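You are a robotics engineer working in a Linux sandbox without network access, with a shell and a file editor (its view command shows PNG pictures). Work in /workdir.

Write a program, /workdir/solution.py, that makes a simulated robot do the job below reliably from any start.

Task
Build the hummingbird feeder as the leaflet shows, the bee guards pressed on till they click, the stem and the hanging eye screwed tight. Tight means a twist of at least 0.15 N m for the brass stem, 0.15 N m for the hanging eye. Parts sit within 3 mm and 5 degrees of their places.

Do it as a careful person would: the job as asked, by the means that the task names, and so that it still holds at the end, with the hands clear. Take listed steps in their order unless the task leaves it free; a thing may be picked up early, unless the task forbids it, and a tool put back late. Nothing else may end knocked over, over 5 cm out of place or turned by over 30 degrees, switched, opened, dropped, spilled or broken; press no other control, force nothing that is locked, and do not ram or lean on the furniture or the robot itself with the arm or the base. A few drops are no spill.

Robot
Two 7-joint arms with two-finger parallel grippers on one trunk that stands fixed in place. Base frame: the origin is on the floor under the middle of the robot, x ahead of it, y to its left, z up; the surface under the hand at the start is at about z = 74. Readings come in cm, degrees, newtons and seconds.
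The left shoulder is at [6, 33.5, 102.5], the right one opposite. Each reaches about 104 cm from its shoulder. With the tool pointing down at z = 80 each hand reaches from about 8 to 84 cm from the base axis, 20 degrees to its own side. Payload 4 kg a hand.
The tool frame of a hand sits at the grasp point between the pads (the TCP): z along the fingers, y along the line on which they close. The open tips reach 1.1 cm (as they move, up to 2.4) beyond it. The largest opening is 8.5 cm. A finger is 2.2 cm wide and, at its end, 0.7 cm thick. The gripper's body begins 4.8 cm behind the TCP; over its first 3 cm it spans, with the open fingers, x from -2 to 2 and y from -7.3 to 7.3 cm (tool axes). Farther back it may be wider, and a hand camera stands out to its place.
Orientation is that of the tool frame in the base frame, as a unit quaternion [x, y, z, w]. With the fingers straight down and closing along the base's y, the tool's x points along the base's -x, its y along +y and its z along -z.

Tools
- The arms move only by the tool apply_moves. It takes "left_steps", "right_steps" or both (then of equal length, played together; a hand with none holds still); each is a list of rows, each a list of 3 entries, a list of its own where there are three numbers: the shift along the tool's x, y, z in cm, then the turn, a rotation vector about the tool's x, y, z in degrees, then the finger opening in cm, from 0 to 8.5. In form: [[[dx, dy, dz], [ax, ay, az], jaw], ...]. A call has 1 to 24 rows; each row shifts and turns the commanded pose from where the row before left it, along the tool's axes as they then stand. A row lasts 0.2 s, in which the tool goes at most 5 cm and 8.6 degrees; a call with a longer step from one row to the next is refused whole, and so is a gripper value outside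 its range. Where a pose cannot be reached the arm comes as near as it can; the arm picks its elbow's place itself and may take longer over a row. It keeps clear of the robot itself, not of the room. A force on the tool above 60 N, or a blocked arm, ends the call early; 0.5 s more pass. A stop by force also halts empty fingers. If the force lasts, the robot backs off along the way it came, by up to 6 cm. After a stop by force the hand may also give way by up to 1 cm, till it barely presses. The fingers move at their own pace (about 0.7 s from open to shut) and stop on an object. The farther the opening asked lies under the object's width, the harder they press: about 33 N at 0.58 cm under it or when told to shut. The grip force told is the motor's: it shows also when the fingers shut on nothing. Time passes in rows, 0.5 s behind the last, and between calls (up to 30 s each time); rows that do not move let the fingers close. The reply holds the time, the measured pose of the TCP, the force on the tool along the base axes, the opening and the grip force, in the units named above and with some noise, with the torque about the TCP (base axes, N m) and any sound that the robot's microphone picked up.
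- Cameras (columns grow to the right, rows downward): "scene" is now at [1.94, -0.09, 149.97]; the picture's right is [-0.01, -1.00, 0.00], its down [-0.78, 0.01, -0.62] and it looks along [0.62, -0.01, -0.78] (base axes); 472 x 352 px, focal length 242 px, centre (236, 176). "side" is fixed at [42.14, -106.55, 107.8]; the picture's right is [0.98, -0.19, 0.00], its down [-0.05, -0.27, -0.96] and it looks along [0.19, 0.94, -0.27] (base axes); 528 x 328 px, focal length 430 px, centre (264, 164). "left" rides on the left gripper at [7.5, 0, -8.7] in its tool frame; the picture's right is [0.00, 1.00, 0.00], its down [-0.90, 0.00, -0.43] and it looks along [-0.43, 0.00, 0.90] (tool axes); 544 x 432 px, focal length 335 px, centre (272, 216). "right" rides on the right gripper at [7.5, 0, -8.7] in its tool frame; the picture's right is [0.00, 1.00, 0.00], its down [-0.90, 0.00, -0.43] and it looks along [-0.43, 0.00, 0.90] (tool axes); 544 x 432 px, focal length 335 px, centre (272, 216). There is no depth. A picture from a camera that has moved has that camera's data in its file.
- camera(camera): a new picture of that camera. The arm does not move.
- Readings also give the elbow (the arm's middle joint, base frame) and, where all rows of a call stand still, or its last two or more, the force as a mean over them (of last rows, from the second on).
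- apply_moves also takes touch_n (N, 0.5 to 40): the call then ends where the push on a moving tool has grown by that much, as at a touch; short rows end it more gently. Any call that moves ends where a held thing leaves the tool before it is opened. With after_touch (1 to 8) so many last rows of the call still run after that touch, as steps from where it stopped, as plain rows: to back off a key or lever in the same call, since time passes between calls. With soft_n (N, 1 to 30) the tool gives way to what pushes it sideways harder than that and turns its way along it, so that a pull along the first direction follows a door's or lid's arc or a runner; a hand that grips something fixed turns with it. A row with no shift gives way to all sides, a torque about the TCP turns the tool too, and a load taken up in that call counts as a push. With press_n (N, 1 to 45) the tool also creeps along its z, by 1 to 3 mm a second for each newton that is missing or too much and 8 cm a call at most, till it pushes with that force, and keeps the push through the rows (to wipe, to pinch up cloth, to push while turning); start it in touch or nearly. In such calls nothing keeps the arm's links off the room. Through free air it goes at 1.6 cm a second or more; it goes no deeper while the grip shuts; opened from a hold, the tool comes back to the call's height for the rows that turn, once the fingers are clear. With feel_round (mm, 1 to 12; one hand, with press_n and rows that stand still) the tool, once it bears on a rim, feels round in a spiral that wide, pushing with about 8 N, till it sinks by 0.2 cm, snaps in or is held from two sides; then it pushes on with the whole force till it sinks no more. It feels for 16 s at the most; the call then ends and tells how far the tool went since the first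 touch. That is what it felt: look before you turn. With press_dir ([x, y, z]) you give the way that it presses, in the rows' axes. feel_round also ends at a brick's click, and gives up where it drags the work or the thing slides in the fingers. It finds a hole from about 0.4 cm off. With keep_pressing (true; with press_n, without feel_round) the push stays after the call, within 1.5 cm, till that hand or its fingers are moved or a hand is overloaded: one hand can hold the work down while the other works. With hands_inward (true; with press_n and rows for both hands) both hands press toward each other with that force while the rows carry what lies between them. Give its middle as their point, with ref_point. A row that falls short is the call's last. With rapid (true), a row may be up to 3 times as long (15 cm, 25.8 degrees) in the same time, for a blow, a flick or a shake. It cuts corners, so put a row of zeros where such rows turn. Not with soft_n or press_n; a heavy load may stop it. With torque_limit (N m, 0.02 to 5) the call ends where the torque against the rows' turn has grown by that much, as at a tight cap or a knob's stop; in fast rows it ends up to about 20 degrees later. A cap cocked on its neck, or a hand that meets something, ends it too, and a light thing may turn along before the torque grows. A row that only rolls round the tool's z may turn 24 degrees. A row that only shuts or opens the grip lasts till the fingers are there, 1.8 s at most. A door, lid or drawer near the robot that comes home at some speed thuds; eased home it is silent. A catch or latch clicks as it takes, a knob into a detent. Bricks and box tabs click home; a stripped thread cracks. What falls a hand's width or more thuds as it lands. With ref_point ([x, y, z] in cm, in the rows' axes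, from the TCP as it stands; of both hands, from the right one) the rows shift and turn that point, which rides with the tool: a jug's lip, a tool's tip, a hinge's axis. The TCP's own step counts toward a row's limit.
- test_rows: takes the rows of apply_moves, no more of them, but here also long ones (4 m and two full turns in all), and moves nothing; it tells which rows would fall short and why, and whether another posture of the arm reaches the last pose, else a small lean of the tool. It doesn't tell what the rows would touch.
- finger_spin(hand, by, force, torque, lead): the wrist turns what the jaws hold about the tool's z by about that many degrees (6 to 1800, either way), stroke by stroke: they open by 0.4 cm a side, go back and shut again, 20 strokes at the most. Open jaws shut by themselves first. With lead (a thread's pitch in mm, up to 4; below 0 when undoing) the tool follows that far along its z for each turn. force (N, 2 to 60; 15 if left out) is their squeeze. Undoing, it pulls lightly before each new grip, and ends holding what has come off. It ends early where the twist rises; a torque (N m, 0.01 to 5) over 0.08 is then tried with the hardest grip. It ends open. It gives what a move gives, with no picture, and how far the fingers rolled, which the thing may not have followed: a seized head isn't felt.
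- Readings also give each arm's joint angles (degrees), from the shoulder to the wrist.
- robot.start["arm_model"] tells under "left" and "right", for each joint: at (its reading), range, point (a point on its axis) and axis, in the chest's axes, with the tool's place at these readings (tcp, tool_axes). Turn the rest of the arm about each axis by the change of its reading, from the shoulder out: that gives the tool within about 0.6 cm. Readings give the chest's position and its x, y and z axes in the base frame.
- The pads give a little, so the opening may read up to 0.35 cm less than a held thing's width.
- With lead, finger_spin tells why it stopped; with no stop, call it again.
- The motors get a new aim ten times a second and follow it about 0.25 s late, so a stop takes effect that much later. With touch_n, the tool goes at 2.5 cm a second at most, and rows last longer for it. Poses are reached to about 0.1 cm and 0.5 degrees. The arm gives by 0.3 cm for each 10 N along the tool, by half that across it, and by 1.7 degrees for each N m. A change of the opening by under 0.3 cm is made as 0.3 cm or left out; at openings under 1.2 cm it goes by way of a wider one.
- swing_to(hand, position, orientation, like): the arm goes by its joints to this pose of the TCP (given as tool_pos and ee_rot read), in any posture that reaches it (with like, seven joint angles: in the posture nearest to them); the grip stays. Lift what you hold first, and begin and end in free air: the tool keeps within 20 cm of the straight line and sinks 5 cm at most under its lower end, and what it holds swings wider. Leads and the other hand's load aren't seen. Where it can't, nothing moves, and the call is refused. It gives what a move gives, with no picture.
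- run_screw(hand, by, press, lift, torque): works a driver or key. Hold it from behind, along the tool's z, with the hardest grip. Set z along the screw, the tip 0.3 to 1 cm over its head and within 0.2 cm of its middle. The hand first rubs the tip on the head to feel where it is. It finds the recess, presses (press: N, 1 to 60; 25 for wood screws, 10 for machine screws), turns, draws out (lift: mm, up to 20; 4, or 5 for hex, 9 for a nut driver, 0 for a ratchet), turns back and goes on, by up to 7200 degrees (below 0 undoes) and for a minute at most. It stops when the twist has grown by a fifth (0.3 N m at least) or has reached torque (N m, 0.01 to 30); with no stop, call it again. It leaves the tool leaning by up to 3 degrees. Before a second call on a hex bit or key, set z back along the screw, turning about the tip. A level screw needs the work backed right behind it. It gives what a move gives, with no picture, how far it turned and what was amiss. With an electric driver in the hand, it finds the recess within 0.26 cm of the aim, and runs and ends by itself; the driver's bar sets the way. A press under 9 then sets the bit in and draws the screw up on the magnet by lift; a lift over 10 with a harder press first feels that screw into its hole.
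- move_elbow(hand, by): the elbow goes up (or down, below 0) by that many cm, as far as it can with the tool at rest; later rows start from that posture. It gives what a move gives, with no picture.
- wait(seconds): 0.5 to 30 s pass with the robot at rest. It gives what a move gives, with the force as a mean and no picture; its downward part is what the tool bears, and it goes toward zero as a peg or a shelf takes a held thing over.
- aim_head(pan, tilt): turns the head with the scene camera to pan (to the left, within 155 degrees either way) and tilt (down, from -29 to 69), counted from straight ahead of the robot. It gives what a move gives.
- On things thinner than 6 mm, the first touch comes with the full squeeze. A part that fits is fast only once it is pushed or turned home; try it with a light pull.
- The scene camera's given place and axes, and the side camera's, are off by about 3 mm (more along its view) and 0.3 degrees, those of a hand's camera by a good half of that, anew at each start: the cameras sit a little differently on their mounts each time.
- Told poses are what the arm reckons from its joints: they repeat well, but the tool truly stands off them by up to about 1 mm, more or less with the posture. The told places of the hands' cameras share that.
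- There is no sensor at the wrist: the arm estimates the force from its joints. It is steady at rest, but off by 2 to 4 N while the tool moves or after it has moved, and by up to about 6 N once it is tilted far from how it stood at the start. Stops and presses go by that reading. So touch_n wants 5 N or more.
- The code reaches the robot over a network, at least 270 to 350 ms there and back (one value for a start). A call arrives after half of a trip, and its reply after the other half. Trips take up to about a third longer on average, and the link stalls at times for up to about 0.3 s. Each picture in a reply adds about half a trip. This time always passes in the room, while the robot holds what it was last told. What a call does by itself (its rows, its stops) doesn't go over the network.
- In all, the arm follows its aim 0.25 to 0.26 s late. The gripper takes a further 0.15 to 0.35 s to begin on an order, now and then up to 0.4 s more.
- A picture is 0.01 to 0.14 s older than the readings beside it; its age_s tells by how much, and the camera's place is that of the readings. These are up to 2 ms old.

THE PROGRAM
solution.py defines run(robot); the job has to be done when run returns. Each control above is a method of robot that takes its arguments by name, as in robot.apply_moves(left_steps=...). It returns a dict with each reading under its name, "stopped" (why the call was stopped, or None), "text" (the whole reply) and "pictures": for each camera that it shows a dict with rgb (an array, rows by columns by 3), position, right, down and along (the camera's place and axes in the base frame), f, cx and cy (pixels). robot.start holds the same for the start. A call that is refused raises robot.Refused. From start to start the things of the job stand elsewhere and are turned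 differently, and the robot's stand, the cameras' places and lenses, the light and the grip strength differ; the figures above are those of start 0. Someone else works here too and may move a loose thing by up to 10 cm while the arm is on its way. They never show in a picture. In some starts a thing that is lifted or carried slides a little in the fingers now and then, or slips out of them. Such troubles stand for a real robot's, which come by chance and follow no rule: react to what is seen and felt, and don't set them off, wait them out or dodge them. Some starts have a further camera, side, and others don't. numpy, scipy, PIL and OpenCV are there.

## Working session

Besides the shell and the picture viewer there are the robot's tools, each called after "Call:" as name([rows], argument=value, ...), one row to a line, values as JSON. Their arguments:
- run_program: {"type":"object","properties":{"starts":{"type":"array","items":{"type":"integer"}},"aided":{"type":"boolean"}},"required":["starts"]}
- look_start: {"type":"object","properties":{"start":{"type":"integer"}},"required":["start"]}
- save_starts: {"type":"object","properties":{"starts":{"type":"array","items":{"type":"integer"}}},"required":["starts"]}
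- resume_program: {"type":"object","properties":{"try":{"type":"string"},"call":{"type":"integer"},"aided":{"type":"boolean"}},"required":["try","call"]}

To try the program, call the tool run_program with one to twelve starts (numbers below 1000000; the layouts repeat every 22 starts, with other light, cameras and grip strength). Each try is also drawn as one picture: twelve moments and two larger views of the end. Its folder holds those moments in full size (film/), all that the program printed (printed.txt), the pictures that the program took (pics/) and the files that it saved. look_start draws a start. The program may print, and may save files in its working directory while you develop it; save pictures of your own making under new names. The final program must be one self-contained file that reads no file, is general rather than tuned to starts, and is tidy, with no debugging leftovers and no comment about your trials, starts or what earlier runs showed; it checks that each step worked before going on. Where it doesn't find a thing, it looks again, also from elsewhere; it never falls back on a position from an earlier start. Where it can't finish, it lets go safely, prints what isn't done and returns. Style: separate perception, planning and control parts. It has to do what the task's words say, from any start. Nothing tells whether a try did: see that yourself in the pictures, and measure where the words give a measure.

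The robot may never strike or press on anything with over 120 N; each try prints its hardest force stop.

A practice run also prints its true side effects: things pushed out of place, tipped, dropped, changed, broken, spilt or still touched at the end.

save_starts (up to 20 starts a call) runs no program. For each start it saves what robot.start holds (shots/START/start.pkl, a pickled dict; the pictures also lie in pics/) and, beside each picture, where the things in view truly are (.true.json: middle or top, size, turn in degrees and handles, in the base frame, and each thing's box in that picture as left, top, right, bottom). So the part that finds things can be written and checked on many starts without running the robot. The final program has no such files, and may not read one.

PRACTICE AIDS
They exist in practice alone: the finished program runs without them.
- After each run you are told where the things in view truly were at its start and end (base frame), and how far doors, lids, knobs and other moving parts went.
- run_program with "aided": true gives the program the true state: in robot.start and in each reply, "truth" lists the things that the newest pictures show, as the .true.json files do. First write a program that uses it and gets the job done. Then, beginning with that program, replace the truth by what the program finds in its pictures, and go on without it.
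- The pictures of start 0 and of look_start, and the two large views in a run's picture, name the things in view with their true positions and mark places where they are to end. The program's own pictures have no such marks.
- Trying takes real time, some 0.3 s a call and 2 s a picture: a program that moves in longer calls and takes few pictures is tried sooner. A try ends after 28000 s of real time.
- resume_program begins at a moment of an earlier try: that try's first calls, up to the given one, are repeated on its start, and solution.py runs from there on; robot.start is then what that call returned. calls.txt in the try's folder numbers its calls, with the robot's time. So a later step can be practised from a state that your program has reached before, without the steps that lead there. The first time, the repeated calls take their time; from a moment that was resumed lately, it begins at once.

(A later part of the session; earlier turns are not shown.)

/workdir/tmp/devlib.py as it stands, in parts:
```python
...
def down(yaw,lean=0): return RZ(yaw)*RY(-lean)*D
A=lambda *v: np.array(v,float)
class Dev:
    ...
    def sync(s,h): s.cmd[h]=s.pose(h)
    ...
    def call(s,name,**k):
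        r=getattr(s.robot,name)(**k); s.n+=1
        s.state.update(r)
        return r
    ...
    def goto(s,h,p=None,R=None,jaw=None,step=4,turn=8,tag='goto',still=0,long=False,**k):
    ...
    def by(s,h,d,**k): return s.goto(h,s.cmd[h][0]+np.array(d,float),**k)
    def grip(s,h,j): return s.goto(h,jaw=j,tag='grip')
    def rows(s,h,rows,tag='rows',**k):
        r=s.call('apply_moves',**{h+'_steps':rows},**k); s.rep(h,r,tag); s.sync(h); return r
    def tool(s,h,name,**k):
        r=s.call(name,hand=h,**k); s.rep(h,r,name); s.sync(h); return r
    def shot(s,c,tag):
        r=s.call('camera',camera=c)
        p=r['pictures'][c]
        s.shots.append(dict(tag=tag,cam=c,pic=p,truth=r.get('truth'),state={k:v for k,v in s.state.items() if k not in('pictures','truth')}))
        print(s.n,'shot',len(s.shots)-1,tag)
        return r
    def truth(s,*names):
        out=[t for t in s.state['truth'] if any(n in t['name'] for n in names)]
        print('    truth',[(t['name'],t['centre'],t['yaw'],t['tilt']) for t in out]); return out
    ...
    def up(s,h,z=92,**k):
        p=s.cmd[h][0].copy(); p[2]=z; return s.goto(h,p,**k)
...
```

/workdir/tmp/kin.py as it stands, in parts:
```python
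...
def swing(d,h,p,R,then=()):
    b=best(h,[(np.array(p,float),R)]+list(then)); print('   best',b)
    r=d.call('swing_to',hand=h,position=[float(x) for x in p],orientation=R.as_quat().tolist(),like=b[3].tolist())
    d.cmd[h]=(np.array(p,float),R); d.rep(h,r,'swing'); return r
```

View /workdir/tmp/m.png

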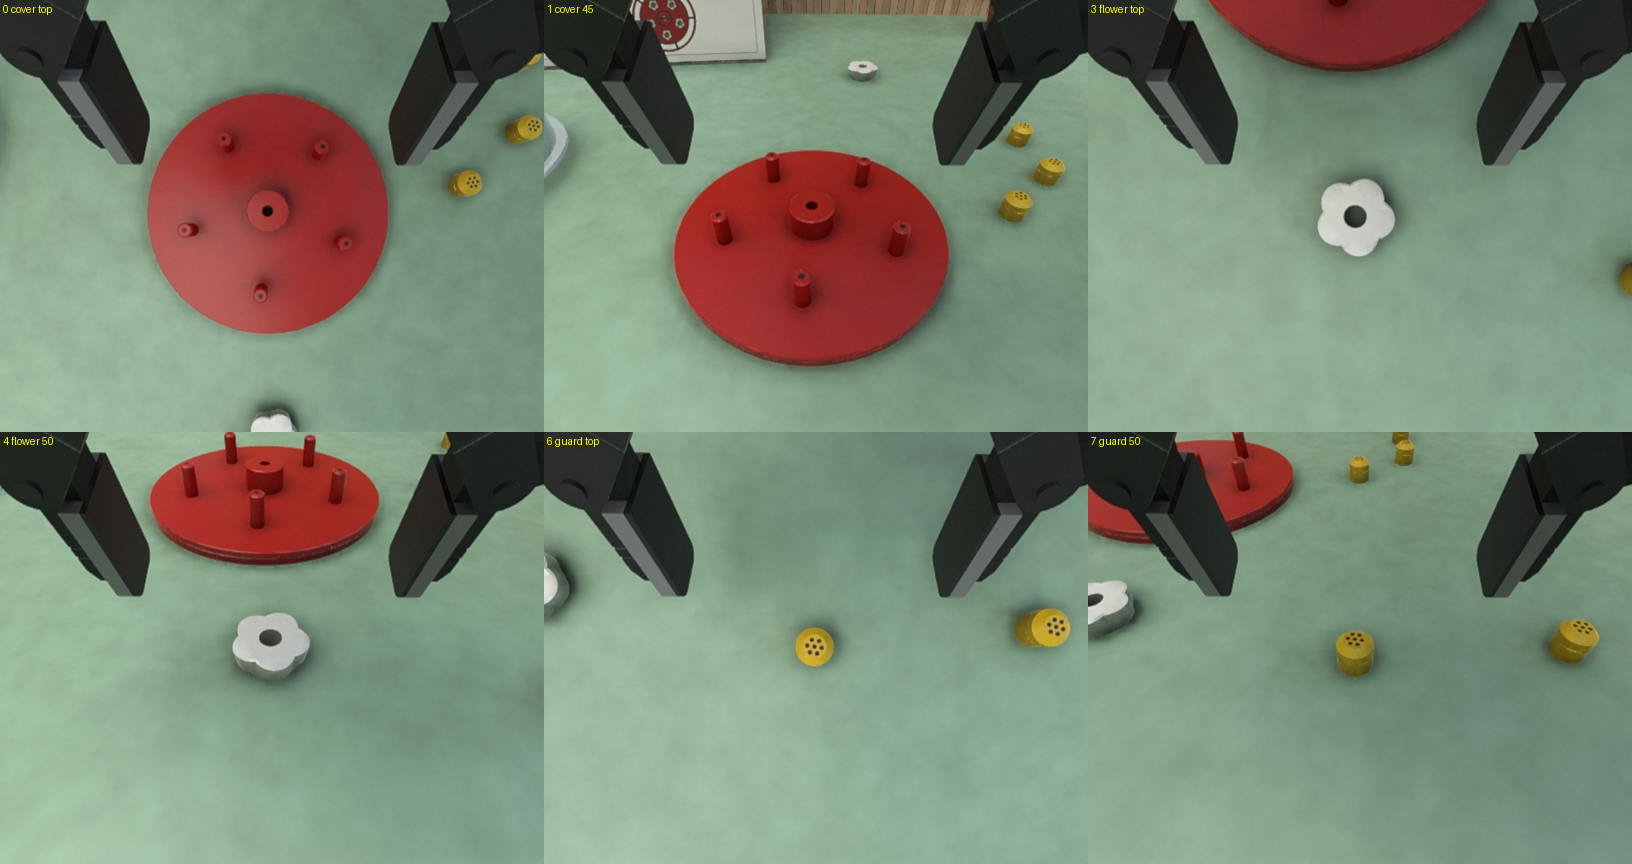

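View /workdir/tmp/m2.png

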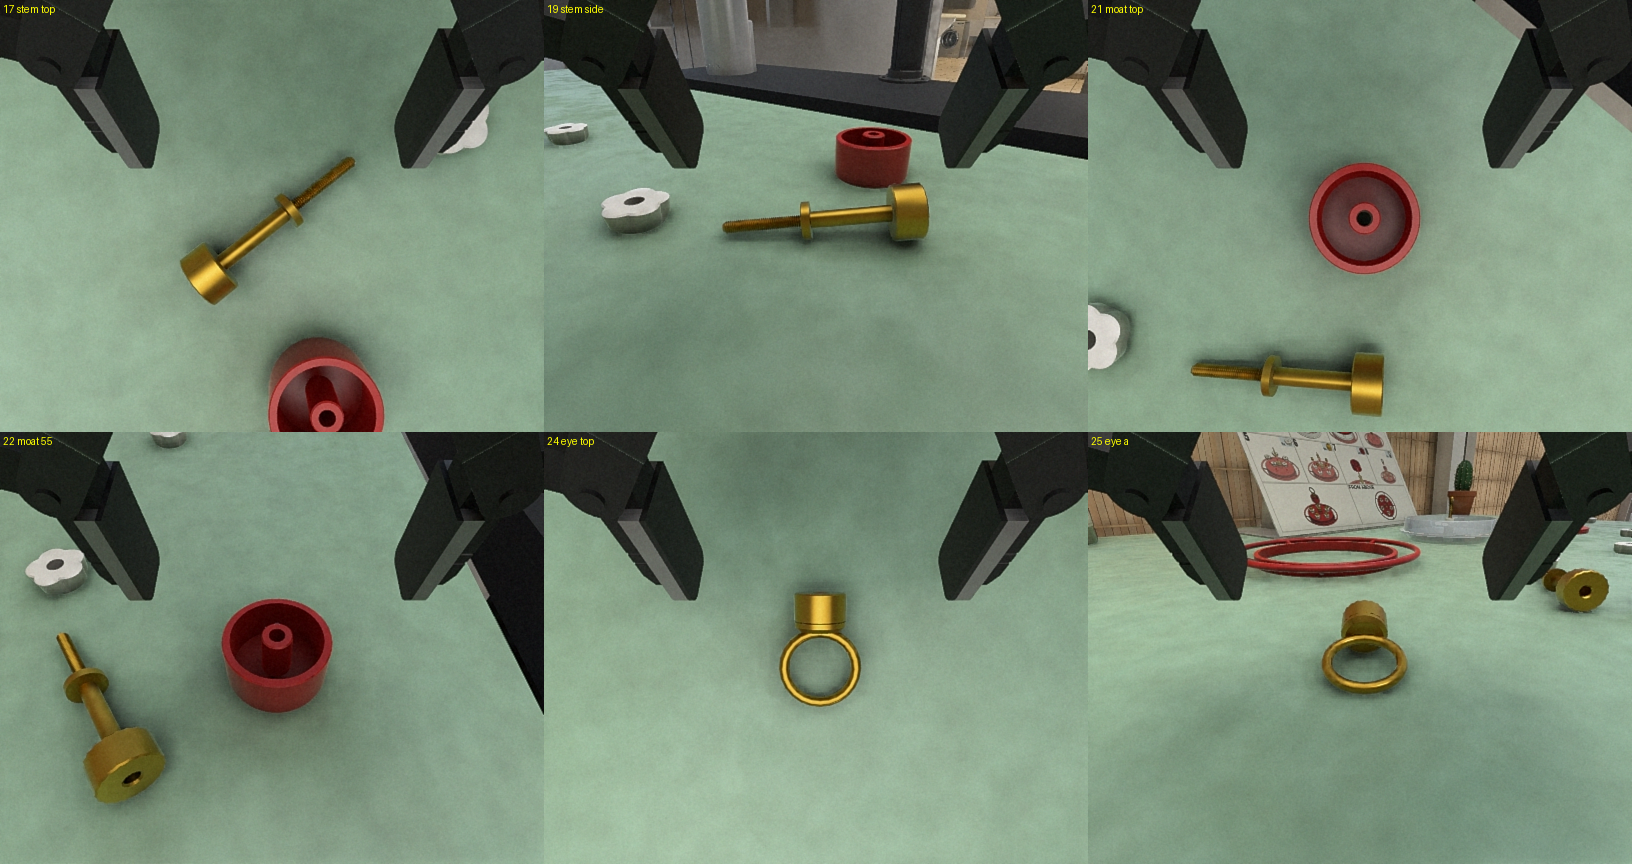

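```bash
cd /workdir; cat tmp/devlib.py tmp/kin.py > solution.py; cat >> solution.py <<'E'
def main(d):
    h='left'; C=A(57.3,-5.1,0)
    d.truth('stem','dish','cover')
    d.grip(h,3.2)
    d.goto(h,C+[0,0,86.9],down(-60),step=1); d.grip(h,0); d.truth('stem','dish','cover')
    d.tool(h,'wait',seconds=1) if False else None
    d.rows(h,[[[0,0,0],[0,0,0],0]]*6,press_n=12); d.truth('stem','dish','cover')
    for k in range(14):
        d.rows(h,[[[0,0,0],[0,0,2],0]]*3+[[[0,0,0],[0,0,0],0]]*3,press_n=12); d.truth('stem','dish','cover')
    d.shot('right','tight')
E
```

```text
(no output)
```

Call:
resume_program(try="007_start0", call=100, aided=true)

```text
start 0: the program ran to its end; ended at 379 s after 19 calls; force stops 0; side effects: feeder stem is still touched; picture: runs/008_start0/film.png
truly, at the start (base frame, cm): nectar dish middle [68.1, -3.5, 77.2], turned 57.0 degrees; perch ring middle [65.4, 23.5, 74.8], turned -76.0 degrees; feeder cover middle [63.2, -29.7, 75.4], turned -166.0 degrees; flower middle [47.5, 9.9, 74.6], turned 104.0 degrees; flower middle [86.9, -34.9, 74.6], turned 130.0 degrees; flower middle [63.2, -57.0, 74.6], turned 154.0 degrees; flower middle [44.2, -8.5, 74.6], turned 125.0 degrees; flower middle [48.7, -30.1, 74.6], turned -152.0 degrees; ant moat middle [34.6, 16.3, 75.4], turned 140.0 degrees; bee guard middle [73.7, -46.7, 74.8], turned 88.0 degrees; bee guard middle [46.8, -52.6, 74.8], turned 72.0 degrees; bee guard middle [68.8, -46.7, 74.8], turned 77.0 degrees; bee guard middle [65.1, -42.8, 74.8], turned -21.0 degrees; bee guard middle [46.0, -42.7, 74.8], turned 141.0 degrees; brass stem middle [42.9, 18.3, 75.0], turned -52.0 degrees; hanging eye middle [43.8, 37.4, 74.8], turned -132.0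 degrees
truly, at the end (base frame, cm): nectar dish middle [57.4, -5.0, 77.2], turned 37.0 degrees; perch ring middle [57.4, -5.1, 76.3], turned -95.0 degrees; feeder cover middle [57.4, -5.0, 78.3], turned 174.0 degrees; flower middle [47.5, 9.9, 74.6], turned 104.0 degrees; flower middle [86.9, -34.9, 74.6], turned 130.0 degrees; flower middle [63.2, -57.0, 74.6], turned 154.0 degrees; flower middle [44.2, -8.5, 74.6], turned 125.0 degrees; flower middle [48.7, -30.1, 74.6], turned -152.0 degrees; ant moat middle [34.6, 16.3, 75.4], turned 140.0 degrees; bee guard middle [73.7, -46.7, 74.8], turned 88.0 degrees; bee guard middle [46.8, -52.6, 74.8], turned 72.0 degrees; bee guard middle [68.8, -46.7, 74.8], turned 77.0 degrees; bee guard middle [65.1, -42.8, 74.8], turned -21.0 degrees; bee guard middle [46.0, -42.7, 74.8], turned 141.0 degrees; brass stem middle [57.4, -5.0, 84.1], turned 71.0 degrees; hanging eye middle [43.8, 37.4, 74.8], turned -132.0 degrees
is at the shoulder); short by 0.0 cm and 2.0 degrees)
    truth [('nectar dish', [57.4, -5.0, 77.2], 37.0, 0), ('feeder cover', [57.4, -5.0, 78.3], 174.0, 0), ('brass stem', [57.4, -5.0, 84.1], 71.0, 0)]
14 374.5 rows l [57.35 -4.98 86.9 ] err [0.01 0.   0.  ] [0. 0. 0.] F [-3.1, 0.9, 11.5] [-0.29, -0.12, 0.1] w 1.72 32.7 q [  16   84 -107   52   95  107  175] left hand out of reach, approached as far as the arm can: row 1 (row 1: joint 7 at its end (1 is at the shoulder); short by 0.0 cm and 2.0 degrees)
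    truth [('nectar dish', [57.4, -5.0, 77.2], 37.0, 0), ('feeder cover', [57.4, -5.0, 78.3], 174.0, 0), ('brass stem', [57.4, -5.0, 84.1], 71.0, 0)]
15 375.5 rows l [57.35 -4.98 86.9 ] err [0. 0. 0.] [0. 0. 0.] F [-3.3, 0.9, 11.4] [-0.3, -0.15, 0.09] w 1.72 33.1 q [  16   84 -107   52   95  107  175] left hand out of reach, approached as far as the arm can: row 1 (row 1: joint 7 at its end (1 is at the shoulder); short by 0.0 cm and 2.0 degrees)
    truth [('nectar dish', [57.4, -5.0, 77.2], 37.0, 0), ('feeder cover', [57.4, -5.0, 78.3], 174.0, 0), ('brass stem', [57.4, -5.0, 84.1], 71.0, 0)]
16 376.5 rows l [57.35 -4.98 86.9 ] err [0. 0. 0.] [-0.1  0.1 -0. ] F [-2.9, 0.7, 11.6] [-0.27, -0.13, 0.1] w 1.72 32.8 q [  16   84 -107   52   95  107  175] left hand out of reach, approached as far as the arm can: row 1 (row 1: joint 7 at its end (1 is at the shoulder); short by 0.0 cm and 2.0 degrees)
    truth [('nectar dish', [57.4, -5.0, 77.2], 37.0, 0), ('feeder cover', [57.4, -5.0, 78.3], 174.0, 0), ('brass stem', [57.4, -5.0, 84.1], 71.0, 0)]
17 377.5 rows l [57.36 -4.98 86.9 ] err [0.01 0.   0.  ] [ 0.  -0.2  0. ] F [-3.0, 0.9, 11.6] [-0.3, -0.15, 0.09] w 1.72 33.1 q [  16   84 -107   52   95  107  175] left hand out of reach, approached as far as the arm can: row 1 (row 1: joint 7 at its end (1 is at the shoulder); short by 0.0 cm and 2.0 degrees)
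    truth [('nectar dish', [57.4, -5.0, 77.2], 37.0, 0), ('feeder cover', [57.4, -5.0, 78.3], 174.0, 0), ('brass stem', [57.4, -5.0, 84.1], 71.0, 0)]
18 378.6 rows l [57.36 -4.98 86.9 ] err [0. 0. 0.] [0. 0. 0.] F [-3.0, 0.7, 11.4] [-0.28, -0.16, 0.09] w 1.72 33.0 q [  16   84 -107   52   95  107  175] left hand out of reach, approached as far as the arm can: row 1 (row 1: joint 7 at its end (1 is at the shoulder); short by 0.0 cm and 2.0 degrees)
    truth [('nectar dish', [57.4, -5.0, 77.2], 37.0, 0), ('feeder cover', [57.4, -5.0, 78.3], 174.0, 0), ('brass stem', [57.4, -5.0, 84.1], 71.0, 0)]
19 shot 0 tight
```

```bash
cd /workdir; sed -i 's/d.goto(h,C+\[0,0,86.9\],down(-60),step=1)/d.goto(h,C+[0,0,86.9],step=1)/' solution.py
```

```text
(no output)
```

Call:
resume_program(try="007_start0", call=100, aided=true)

```text
start 0: the program ran to its end; ended at 389 s after 19 calls; force stops 0; side effects: feeder stem is still touched; picture: runs/009_start0/film.png
truly, at the start (base frame, cm): nectar dish middle [68.1, -3.5, 77.2], turned 57.0 degrees; perch ring middle [65.4, 23.5, 74.8], turned -76.0 degrees; feeder cover middle [63.2, -29.7, 75.4], turned -166.0 degrees; flower middle [47.5, 9.9, 74.6], turned 104.0 degrees; flower middle [86.9, -34.9, 74.6], turned 130.0 degrees; flower middle [63.2, -57.0, 74.6], turned 154.0 degrees; flower middle [44.2, -8.5, 74.6], turned 125.0 degrees; flower middle [48.7, -30.1, 74.6], turned -152.0 degrees; ant moat middle [34.6, 16.3, 75.4], turned 140.0 degrees; bee guard middle [73.7, -46.7, 74.8], turned 88.0 degrees; bee guard middle [46.8, -52.6, 74.8], turned 72.0 degrees; bee guard middle [68.8, -46.7, 74.8], turned 77.0 degrees; bee guard middle [65.1, -42.8, 74.8], turned -21.0 degrees;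 bee guard middle [46.0, -42.7, 74.8], turned 141.0 degrees; brass stem middle [42.9, 18.3, 75.0], turned -52.0 degrees; hanging eye middle [43.8, 37.4, 74.8], turned -132.0 degrees
truly, at the end (base frame, cm): nectar dish middle [57.5, -5.2, 77.2], turned 9.0 degrees; perch ring middle [57.5, -5.3, 76.3], turned -123.0 degrees; feeder cover middle [57.6, -5.2, 78.3], turned 146.0 degrees; flower middle [47.5, 9.9, 74.6], turned 104.0 degrees; flower middle [86.9, -34.9, 74.6], turned 130.0 degrees; flower middle [63.2, -57.0, 74.6], turned 154.0 degrees; flower middle [44.2, -8.5, 74.6], turned 125.0 degrees; flower middle [48.7, -30.1, 74.6], turned -152.0 degrees; ant moat middle [34.6, 16.3, 75.4], turned 140.0 degrees; bee guard middle [73.7, -46.7, 74.8], turned 88.0 degrees; bee guard middle [46.8, -52.6, 74.8], turned 72.0 degrees; bee guard middle [68.8, -46.7, 74.8], turned 77.0 degrees; bee guard middle [65.1, -42.8, 74.8], turned -21.0 degrees; bee guard middle [46.0, -42.7, 74.8], turned 141.0 degrees; brass stem middle [57.5, -5.2, 84.1], turned 24.0 degrees; hanging eye middle [43.8, 37.4, 74.8], turned -132.0 degrees
 l [57.54 -5.19 86.93] err [ 0.    0.02 -0.01] [0.1 0.1 6. ] F [-0.1, -0.6, 11.7] [-0.2, -0.23, 0.26] w 1.75 33.2 q [ 31  56 -17  52  15  74  58] 
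    truth [('nectar dish', [57.6, -5.2, 77.2], 20.0, 0), ('feeder cover', [57.6, -5.2, 78.3], 158.0, 0), ('brass stem', [57.6, -5.2, 84.1], 37.0, 0)]
12 375.8 rows l [57.57 -5.2  86.87] err [ 0.03 -0.01 -0.06] [-0.1  0.   6.1] F [-0.9, 0.4, 11.8] [-0.19, -0.2, 0.13] w 1.82 32.4 q [ 30  56 -18  52  16  75  64] 
    truth [('nectar dish', [57.6, -5.2, 77.2], 20.0, 0), ('feeder cover', [57.6, -5.2, 78.3], 157.0, 0), ('brass stem', [57.6, -5.2, 84.1], 37.0, 0)]
13 377.8 rows l [57.57 -5.21 86.82] err [ 0.   -0.01 -0.05] [-0.1  0.   5.9] F [-0.5, 0.6, 12.2] [-0.09, -0.22, 0.04] w 1.82 32.8 q [ 30  56 -19  51  17  75  69] 
    truth [('nectar dish', [57.6, -5.2, 77.2], 20.0, 0), ('feeder cover', [57.6, -5.2, 78.3], 157.0, 0), ('brass stem', [57.6, -5.2, 84.1], 36.0, 0)]
14 379.8 rows l [57.53 -5.21 86.77] err [-0.04  0.   -0.05] [-0.1  0.   5.9] F [-0.1, 2.0, 12.4] [-0.27, -0.19, -0.01] w 1.75 32.7 q [ 29  56 -20  51  18  75  75] 
    truth [('nectar dish', [57.5, -5.2, 77.2], 20.0, 0), ('feeder cover', [57.6, -5.2, 78.3], 157.0, 0), ('brass stem', [57.5, -5.2, 84.1], 36.0, 0)]
15 381.9 rows l [57.52 -5.22 86.73] err [-0.01 -0.01 -0.04] [ 0.3 -0.2  5.9] F [-0.2, -0.3, 12.5] [-0.05, -0.17, 0.06] w 1.75 33.1 q [ 29  56 -22  52  20  75  80] 
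    truth [('nectar dish', [57.5, -5.2, 77.2], 20.0, 0), ('feeder cover', [57.6, -5.2, 78.3], 157.0, 0), ('brass stem', [57.5, -5.2, 84.1], 36.0, 0)]
16 384.0 rows l [57.55 -5.22 86.7 ] err [ 0.03  0.   -0.03] [-0.   0.2  6.2] F [-1.1, 1.4, 12.6] [-0.32, -0.23, 0.06] w 1.75 32.3 q [ 28  57 -23  52  20  75  86] 
    truth [('nectar dish', [57.6, -5.2, 77.2], 19.0, 0), ('feeder cover', [57.6, -5.2, 78.3], 156.0, 0), ('brass stem', [57.6, -5.2, 84.1], 35.0, 0)]
17 386.0 rows l [57.6  -5.22 86.69] err [ 0.05  0.   -0.01] [-0.  -0.2  5.6] F [1.2, -0.3, 12.0] [-0.26, -0.1, 0.13] w 1.75 32.9 q [ 28  57 -24  51  22  76  91] 
    truth [('nectar dish', [57.6, -5.2, 77.2], 14.0, 0), ('feeder cover', [57.7, -5.2, 78.3], 151.0, 0), ('brass stem', [57.6, -5.2, 84.1], 30.0, 0)]
18 388.0 rows l [57.55 -5.24 86.69] err [-0.05 -0.02  0.  ] [0.1 0.1 6.2] F [-0.8, 0.2, 11.5] [-0.29, -0.21, 0.14] w 1.75 32.9 q [ 28  57 -25  52  23  76  96] 
    truth [('nectar dish', [57.5, -5.2, 77.2], 9.0, 0), ('feeder cover', [57.6, -5.2, 78.3], 146.0, 0), ('brass stem', [57.5, -5.2, 84.1], 24.0, 0)]
19 shot 0 tight
```

```bash
cd /workdir; cut -c1-260 runs/009_start0/printed.txt
```

```text
    truth [('nectar dish', [57.3, -5.1, 77.2], 38.0, 0), ('feeder cover', [57.3, -5.0, 78.3], 176.0, 0), ('brass stem', [57.3, -5.1, 84.1], 75.0, 0)]
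1 354.6 grip l [57.3  -5.06 88.1 ] err [ 0.    0.   -0.01] [0. 0. 0.] F [-0.5, -0.3, -0.5] [-0.08, -0.05, 0.04] w 3.2 0.0 q [34 54 -8 51  7 76 21] 
2 356.0 goto l [57.28 -5.08 86.84] err [-0.02  0.02 -0.06] [0. 0. 0.] F [-0.2, 0.8, 1.8] [-0.35, -0.08, 0.07] w 3.2 0.1 q [34 55 -8 52  8 75 21] 
3 357.6 grip l [57.31 -5.08 86.97] err [0.01 0.02 0.07] [0.  0.  0.1] F [-0.5, 0.0, 1.6] [-0.21, -0.19, 0.0] w 1.75 33.0 q [34 55 -8 52  8 75 21] 
    truth [('nectar dish', [57.3, -5.1, 77.2], 38.0, 0), ('feeder cover', [57.3, -5.0, 78.3], 176.0, 0), ('brass stem', [57.3, -5.1, 84.1], 75.0, 0)]
4 359.6 rows l [57.32 -5.09 86.97] err [0.02 0.01 0.07] [-0.   0.2  0. ] F [-3.5, 2.5, 12.4] [-0.14, -0.06, -0.01] w 1.75 32.9 q [34 55 -8 52  8 75 21] 
    truth [('nectar dish', [57.3, -5.1, 77.2], 39.0, 0), ('feeder cover', [57.4, -5.0, 78.3], 176.0, 0), ('brass stem', [57.3, -5.1, 84.1], 75.0, 0)]
5 361.6 rows l [57.37 -5.12 86.95] err [ 0.05 -0.03 -0.02] [0.2 0.  5.8] F [-2.4, 2.1, 11.8] [-0.27, -0.14, 0.18] w 1.75 32.5 q [33 55 -9 52  9 74 26] 
    truth [('nectar dish', [57.4, -5.1, 77.2], 38.0, 0), ('feeder cover', [57.4, -5.1, 78.3], 175.0, 0), ('brass stem', [57.4, -5.1, 84.1], 70.0, 0)]
6 363.7 rows l [57.39 -5.13 86.95] err [ 0.02 -0.01  0.  ] [ 0.1 -0.1  5.9] F [-1.2, 1.2, 11.4] [-0.17, -0.02, 0.24] w 1.75 32.5 q [ 33  55 -10  52  10  75  31] 
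    truth [('nectar dish', [57.4, -5.1, 77.2], 38.0, 0), ('feeder cover', [57.4, -5.1, 78.3], 175.0, 0), ('brass stem', [57.4, -5.1, 84.1], 64.0, 0)]
7 365.7 rows l [57.45 -5.13 86.96] err [0.06 0.   0.01] [-0.   0.1  6.1] F [-1.5, 1.5, 12.8] [-0.26, -0.24, 0.21] w 1.75 32.9 q [ 32  55 -12  51  11  75  37] 
    truth [('nectar dish', [57.5, -5.2, 77.2], 37.0, 0), ('feeder cover', [57.5, -5.1, 78.3], 174.0, 0), ('brass stem', [57.5, -5.2, 84.1], 58.0, 0)]
8 367.7 rows l [57.49 -5.13 86.96] err [0.04 0.   0.  ] [0.1 0.  5.9] F [-1.3, 0.7, 11.7] [-0.21, -0.09, 0.2] w 1.75 32.8 q [ 32  56 -13  52  12  75  42] 
    truth [('nectar dish', [57.5, -5.2, 77.2], 35.0, 0), ('feeder cover', [57.5, -5.1, 78.3], 172.0, 0), ('brass stem', [57.5, -5.2, 84.1], 53.0, 0)]
9 369.7 rows l [57.54 -5.22 86.94] err [ 0.05 -0.09 -0.02] [0.3 0.1 5.7] F [-0.6, -0.6, 12.4] [-0.15, -0.07, 0.18] w 1.75 33.1 q [ 32  56 -14  52  13  75  47] 
    truth [('nectar dish', [57.6, -5.2, 77.2], 30.0, 0), ('feeder cover', [57.6, -5.2, 78.3], 167.0, 0), ('brass stem', [57.6, -5.2, 84.1], 48.0, 0)]
10 371.8 rows l [57.54 -5.21 86.94] err [0.   0.01 0.  ] [-0.  -0.1  6.2] F [-0.3, 0.2, 12.4] [-0.16, -0.08, 0.26] w 1.75 33.5 q [ 31  56 -15  52  14  75  53] 
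    truth [('nectar dish', [57.6, -5.2, 77.2], 25.0, 0), ('feeder cover', [57.6, -5.2, 78.3], 162.0, 0), ('brass stem', [57.6, -5.2, 84.1], 42.0, 0)]
11 373.8 rows l [57.54 -5.19 86.93] err [ 0.    0.02 -0.01] [0.1 0.1 6. ] F [-0.1, -0.6, 11.7] [-0.2, -0.23, 0.26] w 1.75 33.2 q [ 31  56 -17  52  15  74  58] 
    truth [('nectar dish', [57.6, -5.2, 77.2], 20.0, 0), ('feeder cover', [57.6, -5.2, 78.3], 158.0, 0), ('brass stem', [57.6, -5.2, 84.1], 37.0, 0)]
12 375.8 rows l [57.57 -5.2  86.87] err [ 0.03 -0.01 -0.06] [-0.1  0.   6.1] F [-0.9, 0.4, 11.8] [-0.19, -0.2, 0.13] w 1.82 32.4 q [ 30  56 -18  52  16  75  64] 
    truth [('nectar dish', [57.6, -5.2, 77.2], 20.0, 0), ('feeder cover', [57.6, -5.2, 78.3], 157.0, 0), ('brass stem', [57.6, -5.2, 84.1], 37.0, 0)]
13 377.8 rows l [57.57 -5.21 86.82] err [ 0.   -0.01 -0.05] [-0.1  0.   5.9] F [-0.5, 0.6, 12.2] [-0.09, -0.22, 0.04] w 1.82 32.8 q [ 30  56 -19  51  17  75  69] 
    truth [('nectar dish', [57.6, -5.2, 77.2], 20.0, 0), ('feeder cover', [57.6, -5.2, 78.3], 157.0, 0), ('brass stem', [57.6, -5.2, 84.1], 36.0, 0)]
14 379.8 rows l [57.53 -5.21 86.77] err [-0.04  0.   -0.05] [-0.1  0.   5.9] F [-0.1, 2.0, 12.4] [-0.27, -0.19, -0.01] w 1.75 32.7 q [ 29  56 -20  51  18  75  75] 
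    truth [('nectar dish', [57.5, -5.2, 77.2], 20.0, 0), ('feeder cover', [57.6, -5.2, 78.3], 157.0, 0), ('brass stem', [57.5, -5.2, 84.1], 36.0, 0)]
15 381.9 rows l [57.52 -5.22 86.73] err [-0.01 -0.01 -0.04] [ 0.3 -0.2  5.9] F [-0.2, -0.3, 12.5] [-0.05, -0.17, 0.06] w 1.75 33.1 q [ 29  56 -22  52  20  75  80] 
    truth [('nectar dish', [57.5, -5.2, 77.2], 20.0, 0), ('feeder cover', [57.6, -5.2, 78.3], 157.0, 0), ('brass stem', [57.5, -5.2, 84.1], 36.0, 0)]
16 384.0 rows l [57.55 -5.22 86.7 ] err [ 0.03  0.   -0.03] [-0.   0.2  6.2] F [-1.1, 1.4, 12.6] [-0.32, -0.23, 0.06] w 1.75 32.3 q [ 28  57 -23  52  20  75  86] 
    truth [('nectar dish', [57.6, -5.2, 77.2], 19.0, 0), ('feeder cover', [57.6, -5.2, 78.3], 156.0, 0), ('brass stem', [57.6, -5.2, 84.1], 35.0, 0)]
17 386.0 rows l [57.6  -5.22 86.69] err [ 0.05  0.   -0.01] [-0.  -0.2  5.6] F [1.2, -0.3, 12.0] [-0.26, -0.1, 0.13] w 1.75 32.9 q [ 28  57 -24  51  22  76  91] 
    truth [('nectar dish', [57.6, -5.2, 77.2], 14.0, 0), ('feeder cover', [57.7, -5.2, 78.3], 151.0, 0), ('brass stem', [57.6, -5.2, 84.1], 30.0, 0)]
18 388.0 rows l [57.55 -5.24 86.69] err [-0.05 -0.02  0.  ] [0.1 0.1 6.2] F [-0.8, 0.2, 11.5] [-0.29, -0.21, 0.14] w 1.75 32.9 q [ 28  57 -25  52  23  76  96] 
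    truth [('nectar dish', [57.5, -5.2, 77.2], 9.0, 0), ('feeder cover', [57.6, -5.2, 78.3], 146.0, 0), ('brass stem', [57.5, -5.2, 84.1], 24.0, 0)]
19 shot 0 tight
```

```bash
cd /workdir; cat tmp/devlib.py tmp/kin.py > solution.py; cat >> solution.py <<'E'
Z=[[0,0,0],[0,0,0]]
def rel(d):
    T={t['name']:t for t in d.state['truth']}
    return 'dish',T['nectar dish']['yaw'],'stem',T['brass stem']['yaw'],'rel',T['brass stem']['yaw']-T['nectar dish']['yaw'],T['nectar dish']['centre']
def main(d):
    h='left'; C=A(57.3,-5.1,0)
    print([t for t in d.state['truth'] if 'stem' in t['name']])
    d.grip(h,3.2)
    M=[]
    for sg in(-1,1,-1):
      for k in range(8):
        r=d.call('apply_moves',left_steps=[[[0,0,0],[0,0,sg*3],3.2]]*3+[Z+[3.2]]*3); M.append(r['left_moment'][2])
      print(M); M=[]
    for k in range(4):
        r=d.call('wait',seconds=1); M.append(r['left_moment'][2])
    print(M)
    d.sync(h)
    # ports at cover yaw + 72k
    g='right'; a=np.radians(-76); u=A(np.cos(a),np.sin(a),0); R=down(104,42)
    P=C+u*7.0+[0,0,77.75]-R.apply([0,0,2.4])
    d.up(g,95,jaw=0)
    swing(d,g,P+[0,0,6],R,[(P,R)]); d.shot(g,'pre'); 
    d.goto(g,P+[0,0,1]); d.by(g,[0,0,-1.5],step=0.2,touch_n=5)
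    d.rows(g,[Z+[0]]*6,press_n=25,press_dir=R.inv().apply([0,0,-1]).tolist(),keep_pressing=True); print(rel(d))
    d.goto(h,C+[0,0,86.9],step=1); d.grip(h,0); print(rel(d))
    for k in range(14):
        d.rows(h,[[[0,0,0],[0,0,2],0]]*3+[Z+[0]]*3); print(rel(d),d.state['right_wrist_force'])
    d.shot('scene','tight')
    d.tool(h,'finger_spin',by=180,force=15,torque=0.4,lead=0.8); print(rel(d))
    d.tool(h,'finger_spin',by=180,force=60,torque=1,lead=0.8); print(rel(d))
E
```

```text
(no output)
```

Call:
resume_program(try="007_start0", call=100, aided=true)

```text
start 0: the program ran to its end; ended at 491 s after 54 calls; force stops 0; side effects: feeder cover is still touched; feeder stem is still touched; feeder perch is still touched; picture: runs/010_start0/film.png
truly, at the start (base frame, cm): nectar dish middle [68.1, -3.5, 77.2], turned 57.0 degrees; perch ring middle [65.4, 23.5, 74.8], turned -76.0 degrees; feeder cover middle [63.2, -29.7, 75.4], turned -166.0 degrees; flower middle [47.5, 9.9, 74.6], turned 104.0 degrees; flower middle [86.9, -34.9, 74.6], turned 130.0 degrees; flower middle [63.2, -57.0, 74.6], turned 154.0 degrees; flower middle [44.2, -8.5, 74.6], turned 125.0 degrees; flower middle [48.7, -30.1, 74.6], turned -152.0 degrees; ant moat middle [34.6, 16.3, 75.4], turned 140.0 degrees; bee guard middle [73.7, -46.7, 74.8], turned 88.0 degrees; bee guard middle [46.8, -52.6, 74.8], turned 72.0 degrees; bee guard middle [68.8, -46.7, 74.8], turned 77.0 degrees; bee guard middle [65.1, -42.8, 74.8], turned -21.0 degrees; bee guard middle [46.0, -42.7, 74.8], turned 141.0 degrees; brass stem middle [42.9, 18.3, 75.0], turned -52.0 degrees; hanging eye middle [43.8, 37.4, 74.8], turned -132.0 degrees
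truly, at the end (base frame, cm): nectar dish middle [57.6, -4.5, 79.9], turned 36.0 degrees; perch ring middle [57.5, -4.3, 79.2], turned -98.0 degrees; feeder cover middle [57.8, -4.9, 80.9], turned 178.0 degrees; flower middle [47.5, 9.9, 74.6], turned 104.0 degrees; flower middle [86.9, -34.9, 74.6], turned 130.0 degrees; flower middle [63.2, -57.0, 74.6], turned 154.0 degrees; flower middle [44.2, -8.5, 74.6], turned 125.0 degrees; flower middle [48.7, -30.1, 74.6], turned -152.0 degrees; ant moat middle [34.6, 16.3, 75.4], turned 140.0 degrees; bee guard middle [73.7, -46.7, 74.8], turned 88.0 degrees; bee guard middle [46.8, -52.6, 74.8], turned 72.0 degrees; bee guard middle [68.8, -46.7, 74.8], turned 77.0 degrees; bee guard middle [65.1, -42.8, 74.8], turned -21.0 degrees; bee guard middle [46.0, -42.7, 74.8], turned 141.0 degrees; brass stem middle [58.5, -7.6, 86.0], turned 53.0 degrees; hanging eye middle [43.8, 37.4, 74.8], turned -132.0 degrees
[-2.8, -6.4, 23.5]
44 442.7 rows l [57.34 -4.94 87.09] err [0.01 0.02 0.03] [-0.3  0.   6. ] F [1.6, 3.2, 2.1] [-0.17, -0.11, 0.03] w 1.82 33.0 q [36 55 -2 51  3 75 -7] 
('dish', 37.0, 'stem', 57.0, 'rel', 20.0, [57.6, -4.8, 77.5]) [-3.4, -6.2, 24.9]
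45 444.7 rows l [57.35 -5.04 87.17] err [ 0.01 -0.1   0.08] [-0.  -0.2  5.9] F [0.1, 3.3, 3.2] [-0.13, -0.13, 0.05] w 1.82 32.9 q [36 55 -3 51  4 76 -2] 
('dish', 38.0, 'stem', 57.0, 'rel', 19.0, [57.6, -4.8, 77.6]) [-3.0, -6.3, 24.5]
46 446.7 rows l [57.34 -5.01 87.16] err [-0.01  0.03 -0.01] [ 0.  -0.1  6.3] F [1.0, 4.1, 3.7] [-0.29, 0.02, 0.07] w 1.75 32.8 q [35 55 -5 51  5 76  4] 
('dish', 38.0, 'stem', 58.0, 'rel', 20.0, [57.5, -4.8, 77.6]) [-2.6, -6.0, 24.1]
47 448.8 rows l [57.39 -5.06 87.19] err [ 0.05 -0.05  0.03] [0.1 0.  5.3] F [1.3, 3.8, 4.8] [-0.2, 0.07, 0.13] w 1.72 33.4 q [35 55 -6 50  6 76  9] 
('dish', 38.0, 'stem', 57.0, 'rel', 19.0, [57.6, -4.8, 77.6]) [-2.7, -6.2, 24.1]
48 450.8 rows l [57.44 -4.96 87.16] err [ 0.05  0.1  -0.03] [0.1 0.  5.8] F [0.9, 3.5, 4.5] [-0.15, -0.16, 0.29] w 1.75 32.4 q [34 55 -7 50  7 76 14] 
('dish', 37.0, 'stem', 56.0, 'rel', 19.0, [57.6, -4.8, 77.6]) [-2.9, -6.4, 24.1]
49 452.9 rows l [57.43 -4.97 87.17] err [-0.01 -0.01  0.01] [ 0.  -0.1  6.2] F [2.6, 3.7, 3.7] [-0.11, -0.14, 0.36] w 1.82 32.7 q [34 55 -8 50  8 76 20] 
('dish', 38.0, 'stem', 57.0, 'rel', 19.0, [57.6, -4.8, 77.6]) [-3.0, -6.2, 24.1]
50 454.8 rows l [57.42 -4.98 87.19] err [-0.01 -0.01  0.02] [-0.3  0.   6.3] F [1.5, 3.6, 4.3] [-0.01, -0.17, 0.14] w 1.82 32.6 q [ 33  56 -10  50   9  76  26] 
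('dish', 38.0, 'stem', 57.0, 'rel', 19.0, [57.5, -4.9, 77.7]) [-2.7, -6.2, 23.6]
51 457.0 rows l [57.33 -5.01 87.17] err [-0.09 -0.03 -0.02] [0.4 0.2 6.2] F [0.7, 3.7, 4.5] [-0.2, -0.05, 0.18] w 1.75 31.9 q [ 33  55 -11  51  10  76  31] 
('dish', 39.0, 'stem', 58.0, 'rel', 19.0, [57.4, -4.9, 77.7]) [-2.3, -6.1, 23.1]
52 shot 1 tight
53 488.5 finger_spin l [57.88 -5.64 87.5 ] err [ 0.55 -0.63  0.33] [ -0.2   0.  -21.5] F [-1.8, -0.8, -0.4] [0.02, -0.07, -0.11] w 0.0 27.1 q [35 56 -6 48  7 78 12] fingers rolled: 147.0 | strokes: 3 | stopped: the grip shut on nothing
('dish', 36.0, 'stem', 53.0, 'rel', 17.0, [57.7, -4.5, 79.9])
54 490.8 finger_spin l [57.88 -5.64 87.5 ] err [0. 0. 0.] [0. 0. 0.] F [-2.0, -0.9, -0.5] [0.03, -0.06, -0.11] w 0.0 26.6 q [35 56 -6 48  7 78 12] fingers rolled: 0.0 | strokes: 0 | stopped: the jaws are shut, and hold nothing
('dish', 36.0, 'stem', 53.0, 'rel', 17.0, [57.6, -4.5, 79.9])
```

```bash
cd /workdir; cut -c1-360 runs/010_start0/printed.txt
```

```text
[{'name': 'brass stem', 'centre': [57.3, -5.1, 84.1], 'size': [2.6, 2.6, 9.4], 'yaw': 75.0, 'tilt': 0, 'foot_top_z': [79.4, 88.8]}]
1 354.6 grip l [57.3  -5.06 88.1 ] err [ 0.    0.   -0.01] [0. 0. 0.] F [-0.5, -0.4, -0.5] [-0.06, -0.05, 0.04] w 3.2 0.0 q [34 54 -8 51  7 76 21] 
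[-0.01, -0.09, -0.08, 0.05, -0.02, -0.04, -0.09, -0.08]
[-0.05, -0.12, -0.04, -0.06, -0.01, 0.02, 0.1, 0.18]
[0.03, 0.11, 0.18, 0.03, 0.06, 0.11, 0.01, -0.01]
[-0.01, -0.01, -0.02, -0.02]
30 411.6 goto r [ 49.61 -11.17  95.02] err [-0.02  0.    0.02] [ 0.2  0.1 -0.1] F [-1.4, -0.1, 0.6] [0.16, 0.06, -0.11] w 0.0 10.0 q [-37  39 -75 134 132  27  77] 
   best (np.float64(25.0), np.float64(55.93885486784285), np.float64(30.0), array([-18.04,  57.75, -36.02,  74.93, -13.25,  61.06, -73.92]))
31 420.2 swing r [ 59.42 -13.45  85.58] err [0.04 0.   0.05] [ 0.   0.  -0.1] F [-2.0, -1.8, -0.2] [0.35, -0.11, -0.05] w 0.0 26.4 q [-18  58 -35  74 -14  61 -73] 
32 shot 0 pre
33 421.8 goto r [ 59.3  -13.41  80.53] err [-0.08  0.04 -0.  ] [ 0.1 -0.1 -0.1] F [-0.7, -1.9, 0.7] [0.28, 0.09, 0.13] w 0.0 26.1 q [-17  63 -34  75 -14  57 -70] 
34 423.6 goto r [ 59.38 -13.45  80.31] err [-0.    0.    1.28] [ 0.   0.  -0.1] F [-1.6, -2.0, 1.2] [0.15, -0.02, -0.14] w 0.0 26.1 q [-17  63 -34  75 -14  57 -70] stopped in row 4 (right hand): the force on the tool changed by as much as was asked; the commanded pose now lies on the row's line, as far along as the tool got
35 425.6 rows r [ 59.67 -13.63  79.95] err [ 0.29 -0.18 -0.36] [ 0.7 -0.3 -0.6] F [-4.4, -6.1, 23.5] [0.14, 0.14, -0.09] w 0.0 25.9 q [-18  64 -34  75 -14  56 -68] 
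('dish', 39.0, 'stem', 76.0, 'rel', 37.0, [57.3, -5.1, 77.2])
36 426.8 goto l [57.18 -5.04 86.87] err [-0.12  0.06 -0.03] [0. 0. 0.] F [-0.6, 0.2, 0.6] [-0.08, -0.05, 0.07] w 3.2 0.1 q [ 39  55   7  52  -5  75 -45] 
37 428.5 grip l [57.22 -5.12 86.9 ] err [-0.08 -0.02  0.  ] [0. 0. 0.] F [-1.5, -0.8, 0.2] [0.18, 0.05, -0.05] w 1.82 32.8 q [ 40  55   7  51  -5  75 -45] 
('dish', 39.0, 'stem', 76.0, 'rel', 37.0, [57.3, -5.0, 77.3])
38 430.5 rows l [57.26 -5.09 86.92] err [-0.04  0.01  0.02] [0.2 0.1 5.9] F [0.5, 0.2, -0.4] [-0.08, -0.05, -0.01] w 1.82 33.1 q [ 39  55   6  51  -4  75 -40] 
('dish', 39.0, 'stem', 70.0, 'rel', 31.0, [57.4, -4.9, 77.3]) [-3.6, -6.1, 24.9]
39 432.5 rows l [57.3  -5.07 86.96] err [0.04 0.02 0.04] [-0.3 -0.1  6.1] F [-1.1, 0.9, -0.5] [-0.17, -0.04, 0.0] w 1.82 32.8 q [ 38  55   4  51  -3  75 -34] 
('dish', 39.0, 'stem', 65.0, 'rel', 26.0, [57.4, -4.9, 77.3]) [-3.2, -5.6, 24.5]
40 434.7 rows l [57.22 -5.01 86.94] err [-0.08  0.06 -0.02] [-0.1  0.4  5.6] F [0.1, 1.2, 1.0] [0.03, -0.15, 0.04] w 1.75 32.4 q [ 38  54   3  52  -1  74 -29] 
('dish', 39.0, 'stem', 64.0, 'rel', 25.0, [57.4, -4.9, 77.3]) [-2.9, -5.5, 24.0]
41 436.7 rows l [57.29 -5.04 87.01] err [ 0.07 -0.03  0.07] [ 0.2 -0.3  6.2] F [1.5, 2.5, 0.5] [-0.19, 0.03, 0.08] w 1.72 32.8 q [ 38  55   2  51   0  75 -23] 
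('dish', 38.0, 'stem', 61.0, 'rel', 23.0, [57.5, -4.8, 77.4]) [-2.8, -5.6, 23.9]
42 438.7 rows l [57.31 -5.   87.03] err [0.02 0.04 0.02] [-0.2  0.1  5.9] F [0.8, 2.4, 1.5] [0.01, -0.14, 0.12] w 1.75 32.6 q [ 37  55   0  51   1  75 -18] 
('dish', 38.0, 'stem', 59.0, 'rel', 21.0, [57.5, -4.8, 77.4]) [-2.5, -5.9, 23.6]
43 440.7 rows l [57.33 -4.96 87.06] err [0.02 0.04 0.03] [0.4 0.  5.9] F [1.0, 3.1, 2.3] [-0.28, -0.3, 0.1] w 1.75 32.8 q [ 37  55  -1  51   2  75 -13] 
('dish', 37.0, 'stem', 57.0, 'rel', 20.0, [57.6, -4.8, 77.4]) [-2.8, -6.4, 23.5]
44 442.7 rows l [57.34 -4.94 87.09] err [0.01 0.02 0.03] [-0.3  0.   6. ] F [1.6, 3.2, 2.1] [-0.17, -0.11, 0.03] w 1.82 33.0 q [36 55 -2 51  3 75 -7] 
('dish', 37.0, 'stem', 57.0, 'rel', 20.0, [57.6, -4.8, 77.5]) [-3.4, -6.2, 24.9]
45 444.7 rows l [57.35 -5.04 87.17] err [ 0.01 -0.1   0.08] [-0.  -0.2  5.9] F [0.1, 3.3, 3.2] [-0.13, -0.13, 0.05] w 1.82 32.9 q [36 55 -3 51  4 76 -2] 
('dish', 38.0, 'stem', 57.0, 'rel', 19.0, [57.6, -4.8, 77.6]) [-3.0, -6.3, 24.5]
46 446.7 rows l [57.34 -5.01 87.16] err [-0.01  0.03 -0.01] [ 0.  -0.1  6.3] F [1.0, 4.1, 3.7] [-0.29, 0.02, 0.07] w 1.75 32.8 q [35 55 -5 51  5 76  4] 
('dish', 38.0, 'stem', 58.0, 'rel', 20.0, [57.5, -4.8, 77.6]) [-2.6, -6.0, 24.1]
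47 448.8 rows l [57.39 -5.06 87.19] err [ 0.05 -0.05  0.03] [0.1 0.  5.3] F [1.3, 3.8, 4.8] [-0.2, 0.07, 0.13] w 1.72 33.4 q [35 55 -6 50  6 76  9] 
('dish', 38.0, 'stem', 57.0, 'rel', 19.0, [57.6, -4.8, 77.6]) [-2.7, -6.2, 24.1]
48 450.8 rows l [57.44 -4.96 87.16] err [ 0.05  0.1  -0.03] [0.1 0.  5.8] F [0.9, 3.5, 4.5] [-0.15, -0.16, 0.29] w 1.75 32.4 q [34 55 -7 50  7 76 14] 
('dish', 37.0, 'stem', 56.0, 'rel', 19.0, [57.6, -4.8, 77.6]) [-2.9, -6.4, 24.1]
49 452.9 rows l [57.43 -4.97 87.17] err [-0.01 -0.01  0.01] [ 0.  -0.1  6.2] F [2.6, 3.7, 3.7] [-0.11, -0.14, 0.36] w 1.82 32.7 q [34 55 -8 50  8 76 20] 
('dish', 38.0, 'stem', 57.0, 'rel', 19.0, [57.6, -4.8, 77.6]) [-3.0, -6.2, 24.1]
50 454.8 rows l [57.42 -4.98 87.19] err [-0.01 -0.01  0.02] [-0.3  0.   6.3] F [1.5, 3.6, 4.3] [-0.01, -0.17, 0.14] w 1.82 32.6 q [ 33  56 -10  50   9  76  26] 
('dish', 38.0, 'stem', 57.0, 'rel', 19.0, [57.5, -4.9, 77.7]) [-2.7, -6.2, 23.6]
51 457.0 rows l [57.33 -5.01 87.17] err [-0.09 -0.03 -0.02] [0.4 0.2 6.2] F [0.7, 3.7, 4.5] [-0.2, -0.05, 0.18] w 1.75 31.9 q [ 33  55 -11  51  10  76  31] 
('dish', 39.0, 'stem', 58.0, 'rel', 19.0, [57.4, -4.9, 77.7]) [-2.3, -6.1, 23.1]
52 shot 1 tight
53 488.5 finger_spin l [57.88 -5.64 87.5 ] err [ 0.55 -0.63  0.33] [ -0.2   0.  -21.5] F [-1.8, -0.8, -0.4] [0.02, -0.07, -0.11] w 0.0 27.1 q [35 56 -6 48  7 78 12] fingers rolled: 147.0 | strokes: 3 | stopped: the grip shut on nothing
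('dish', 36.0, 'stem', 53.0, 'rel', 17.0, [57.7, -4.5, 79.9])
54 490.8 finger_spin l [57.88 -5.64 87.5 ] err [0. 0. 0.] [0. 0. 0.] F [-2.0, -0.9, -0.5] [0.03, -0.06, -0.11] w 0.0 26.6 q [35 56 -6 48  7 78 12] fingers rolled: 0.0 | strokes: 0 | stopped: the jaws are shut, and hold nothing
('dish', 36.0, 'stem', 53.0, 'rel', 17.0, [57.6, -4.5, 79.9])
```

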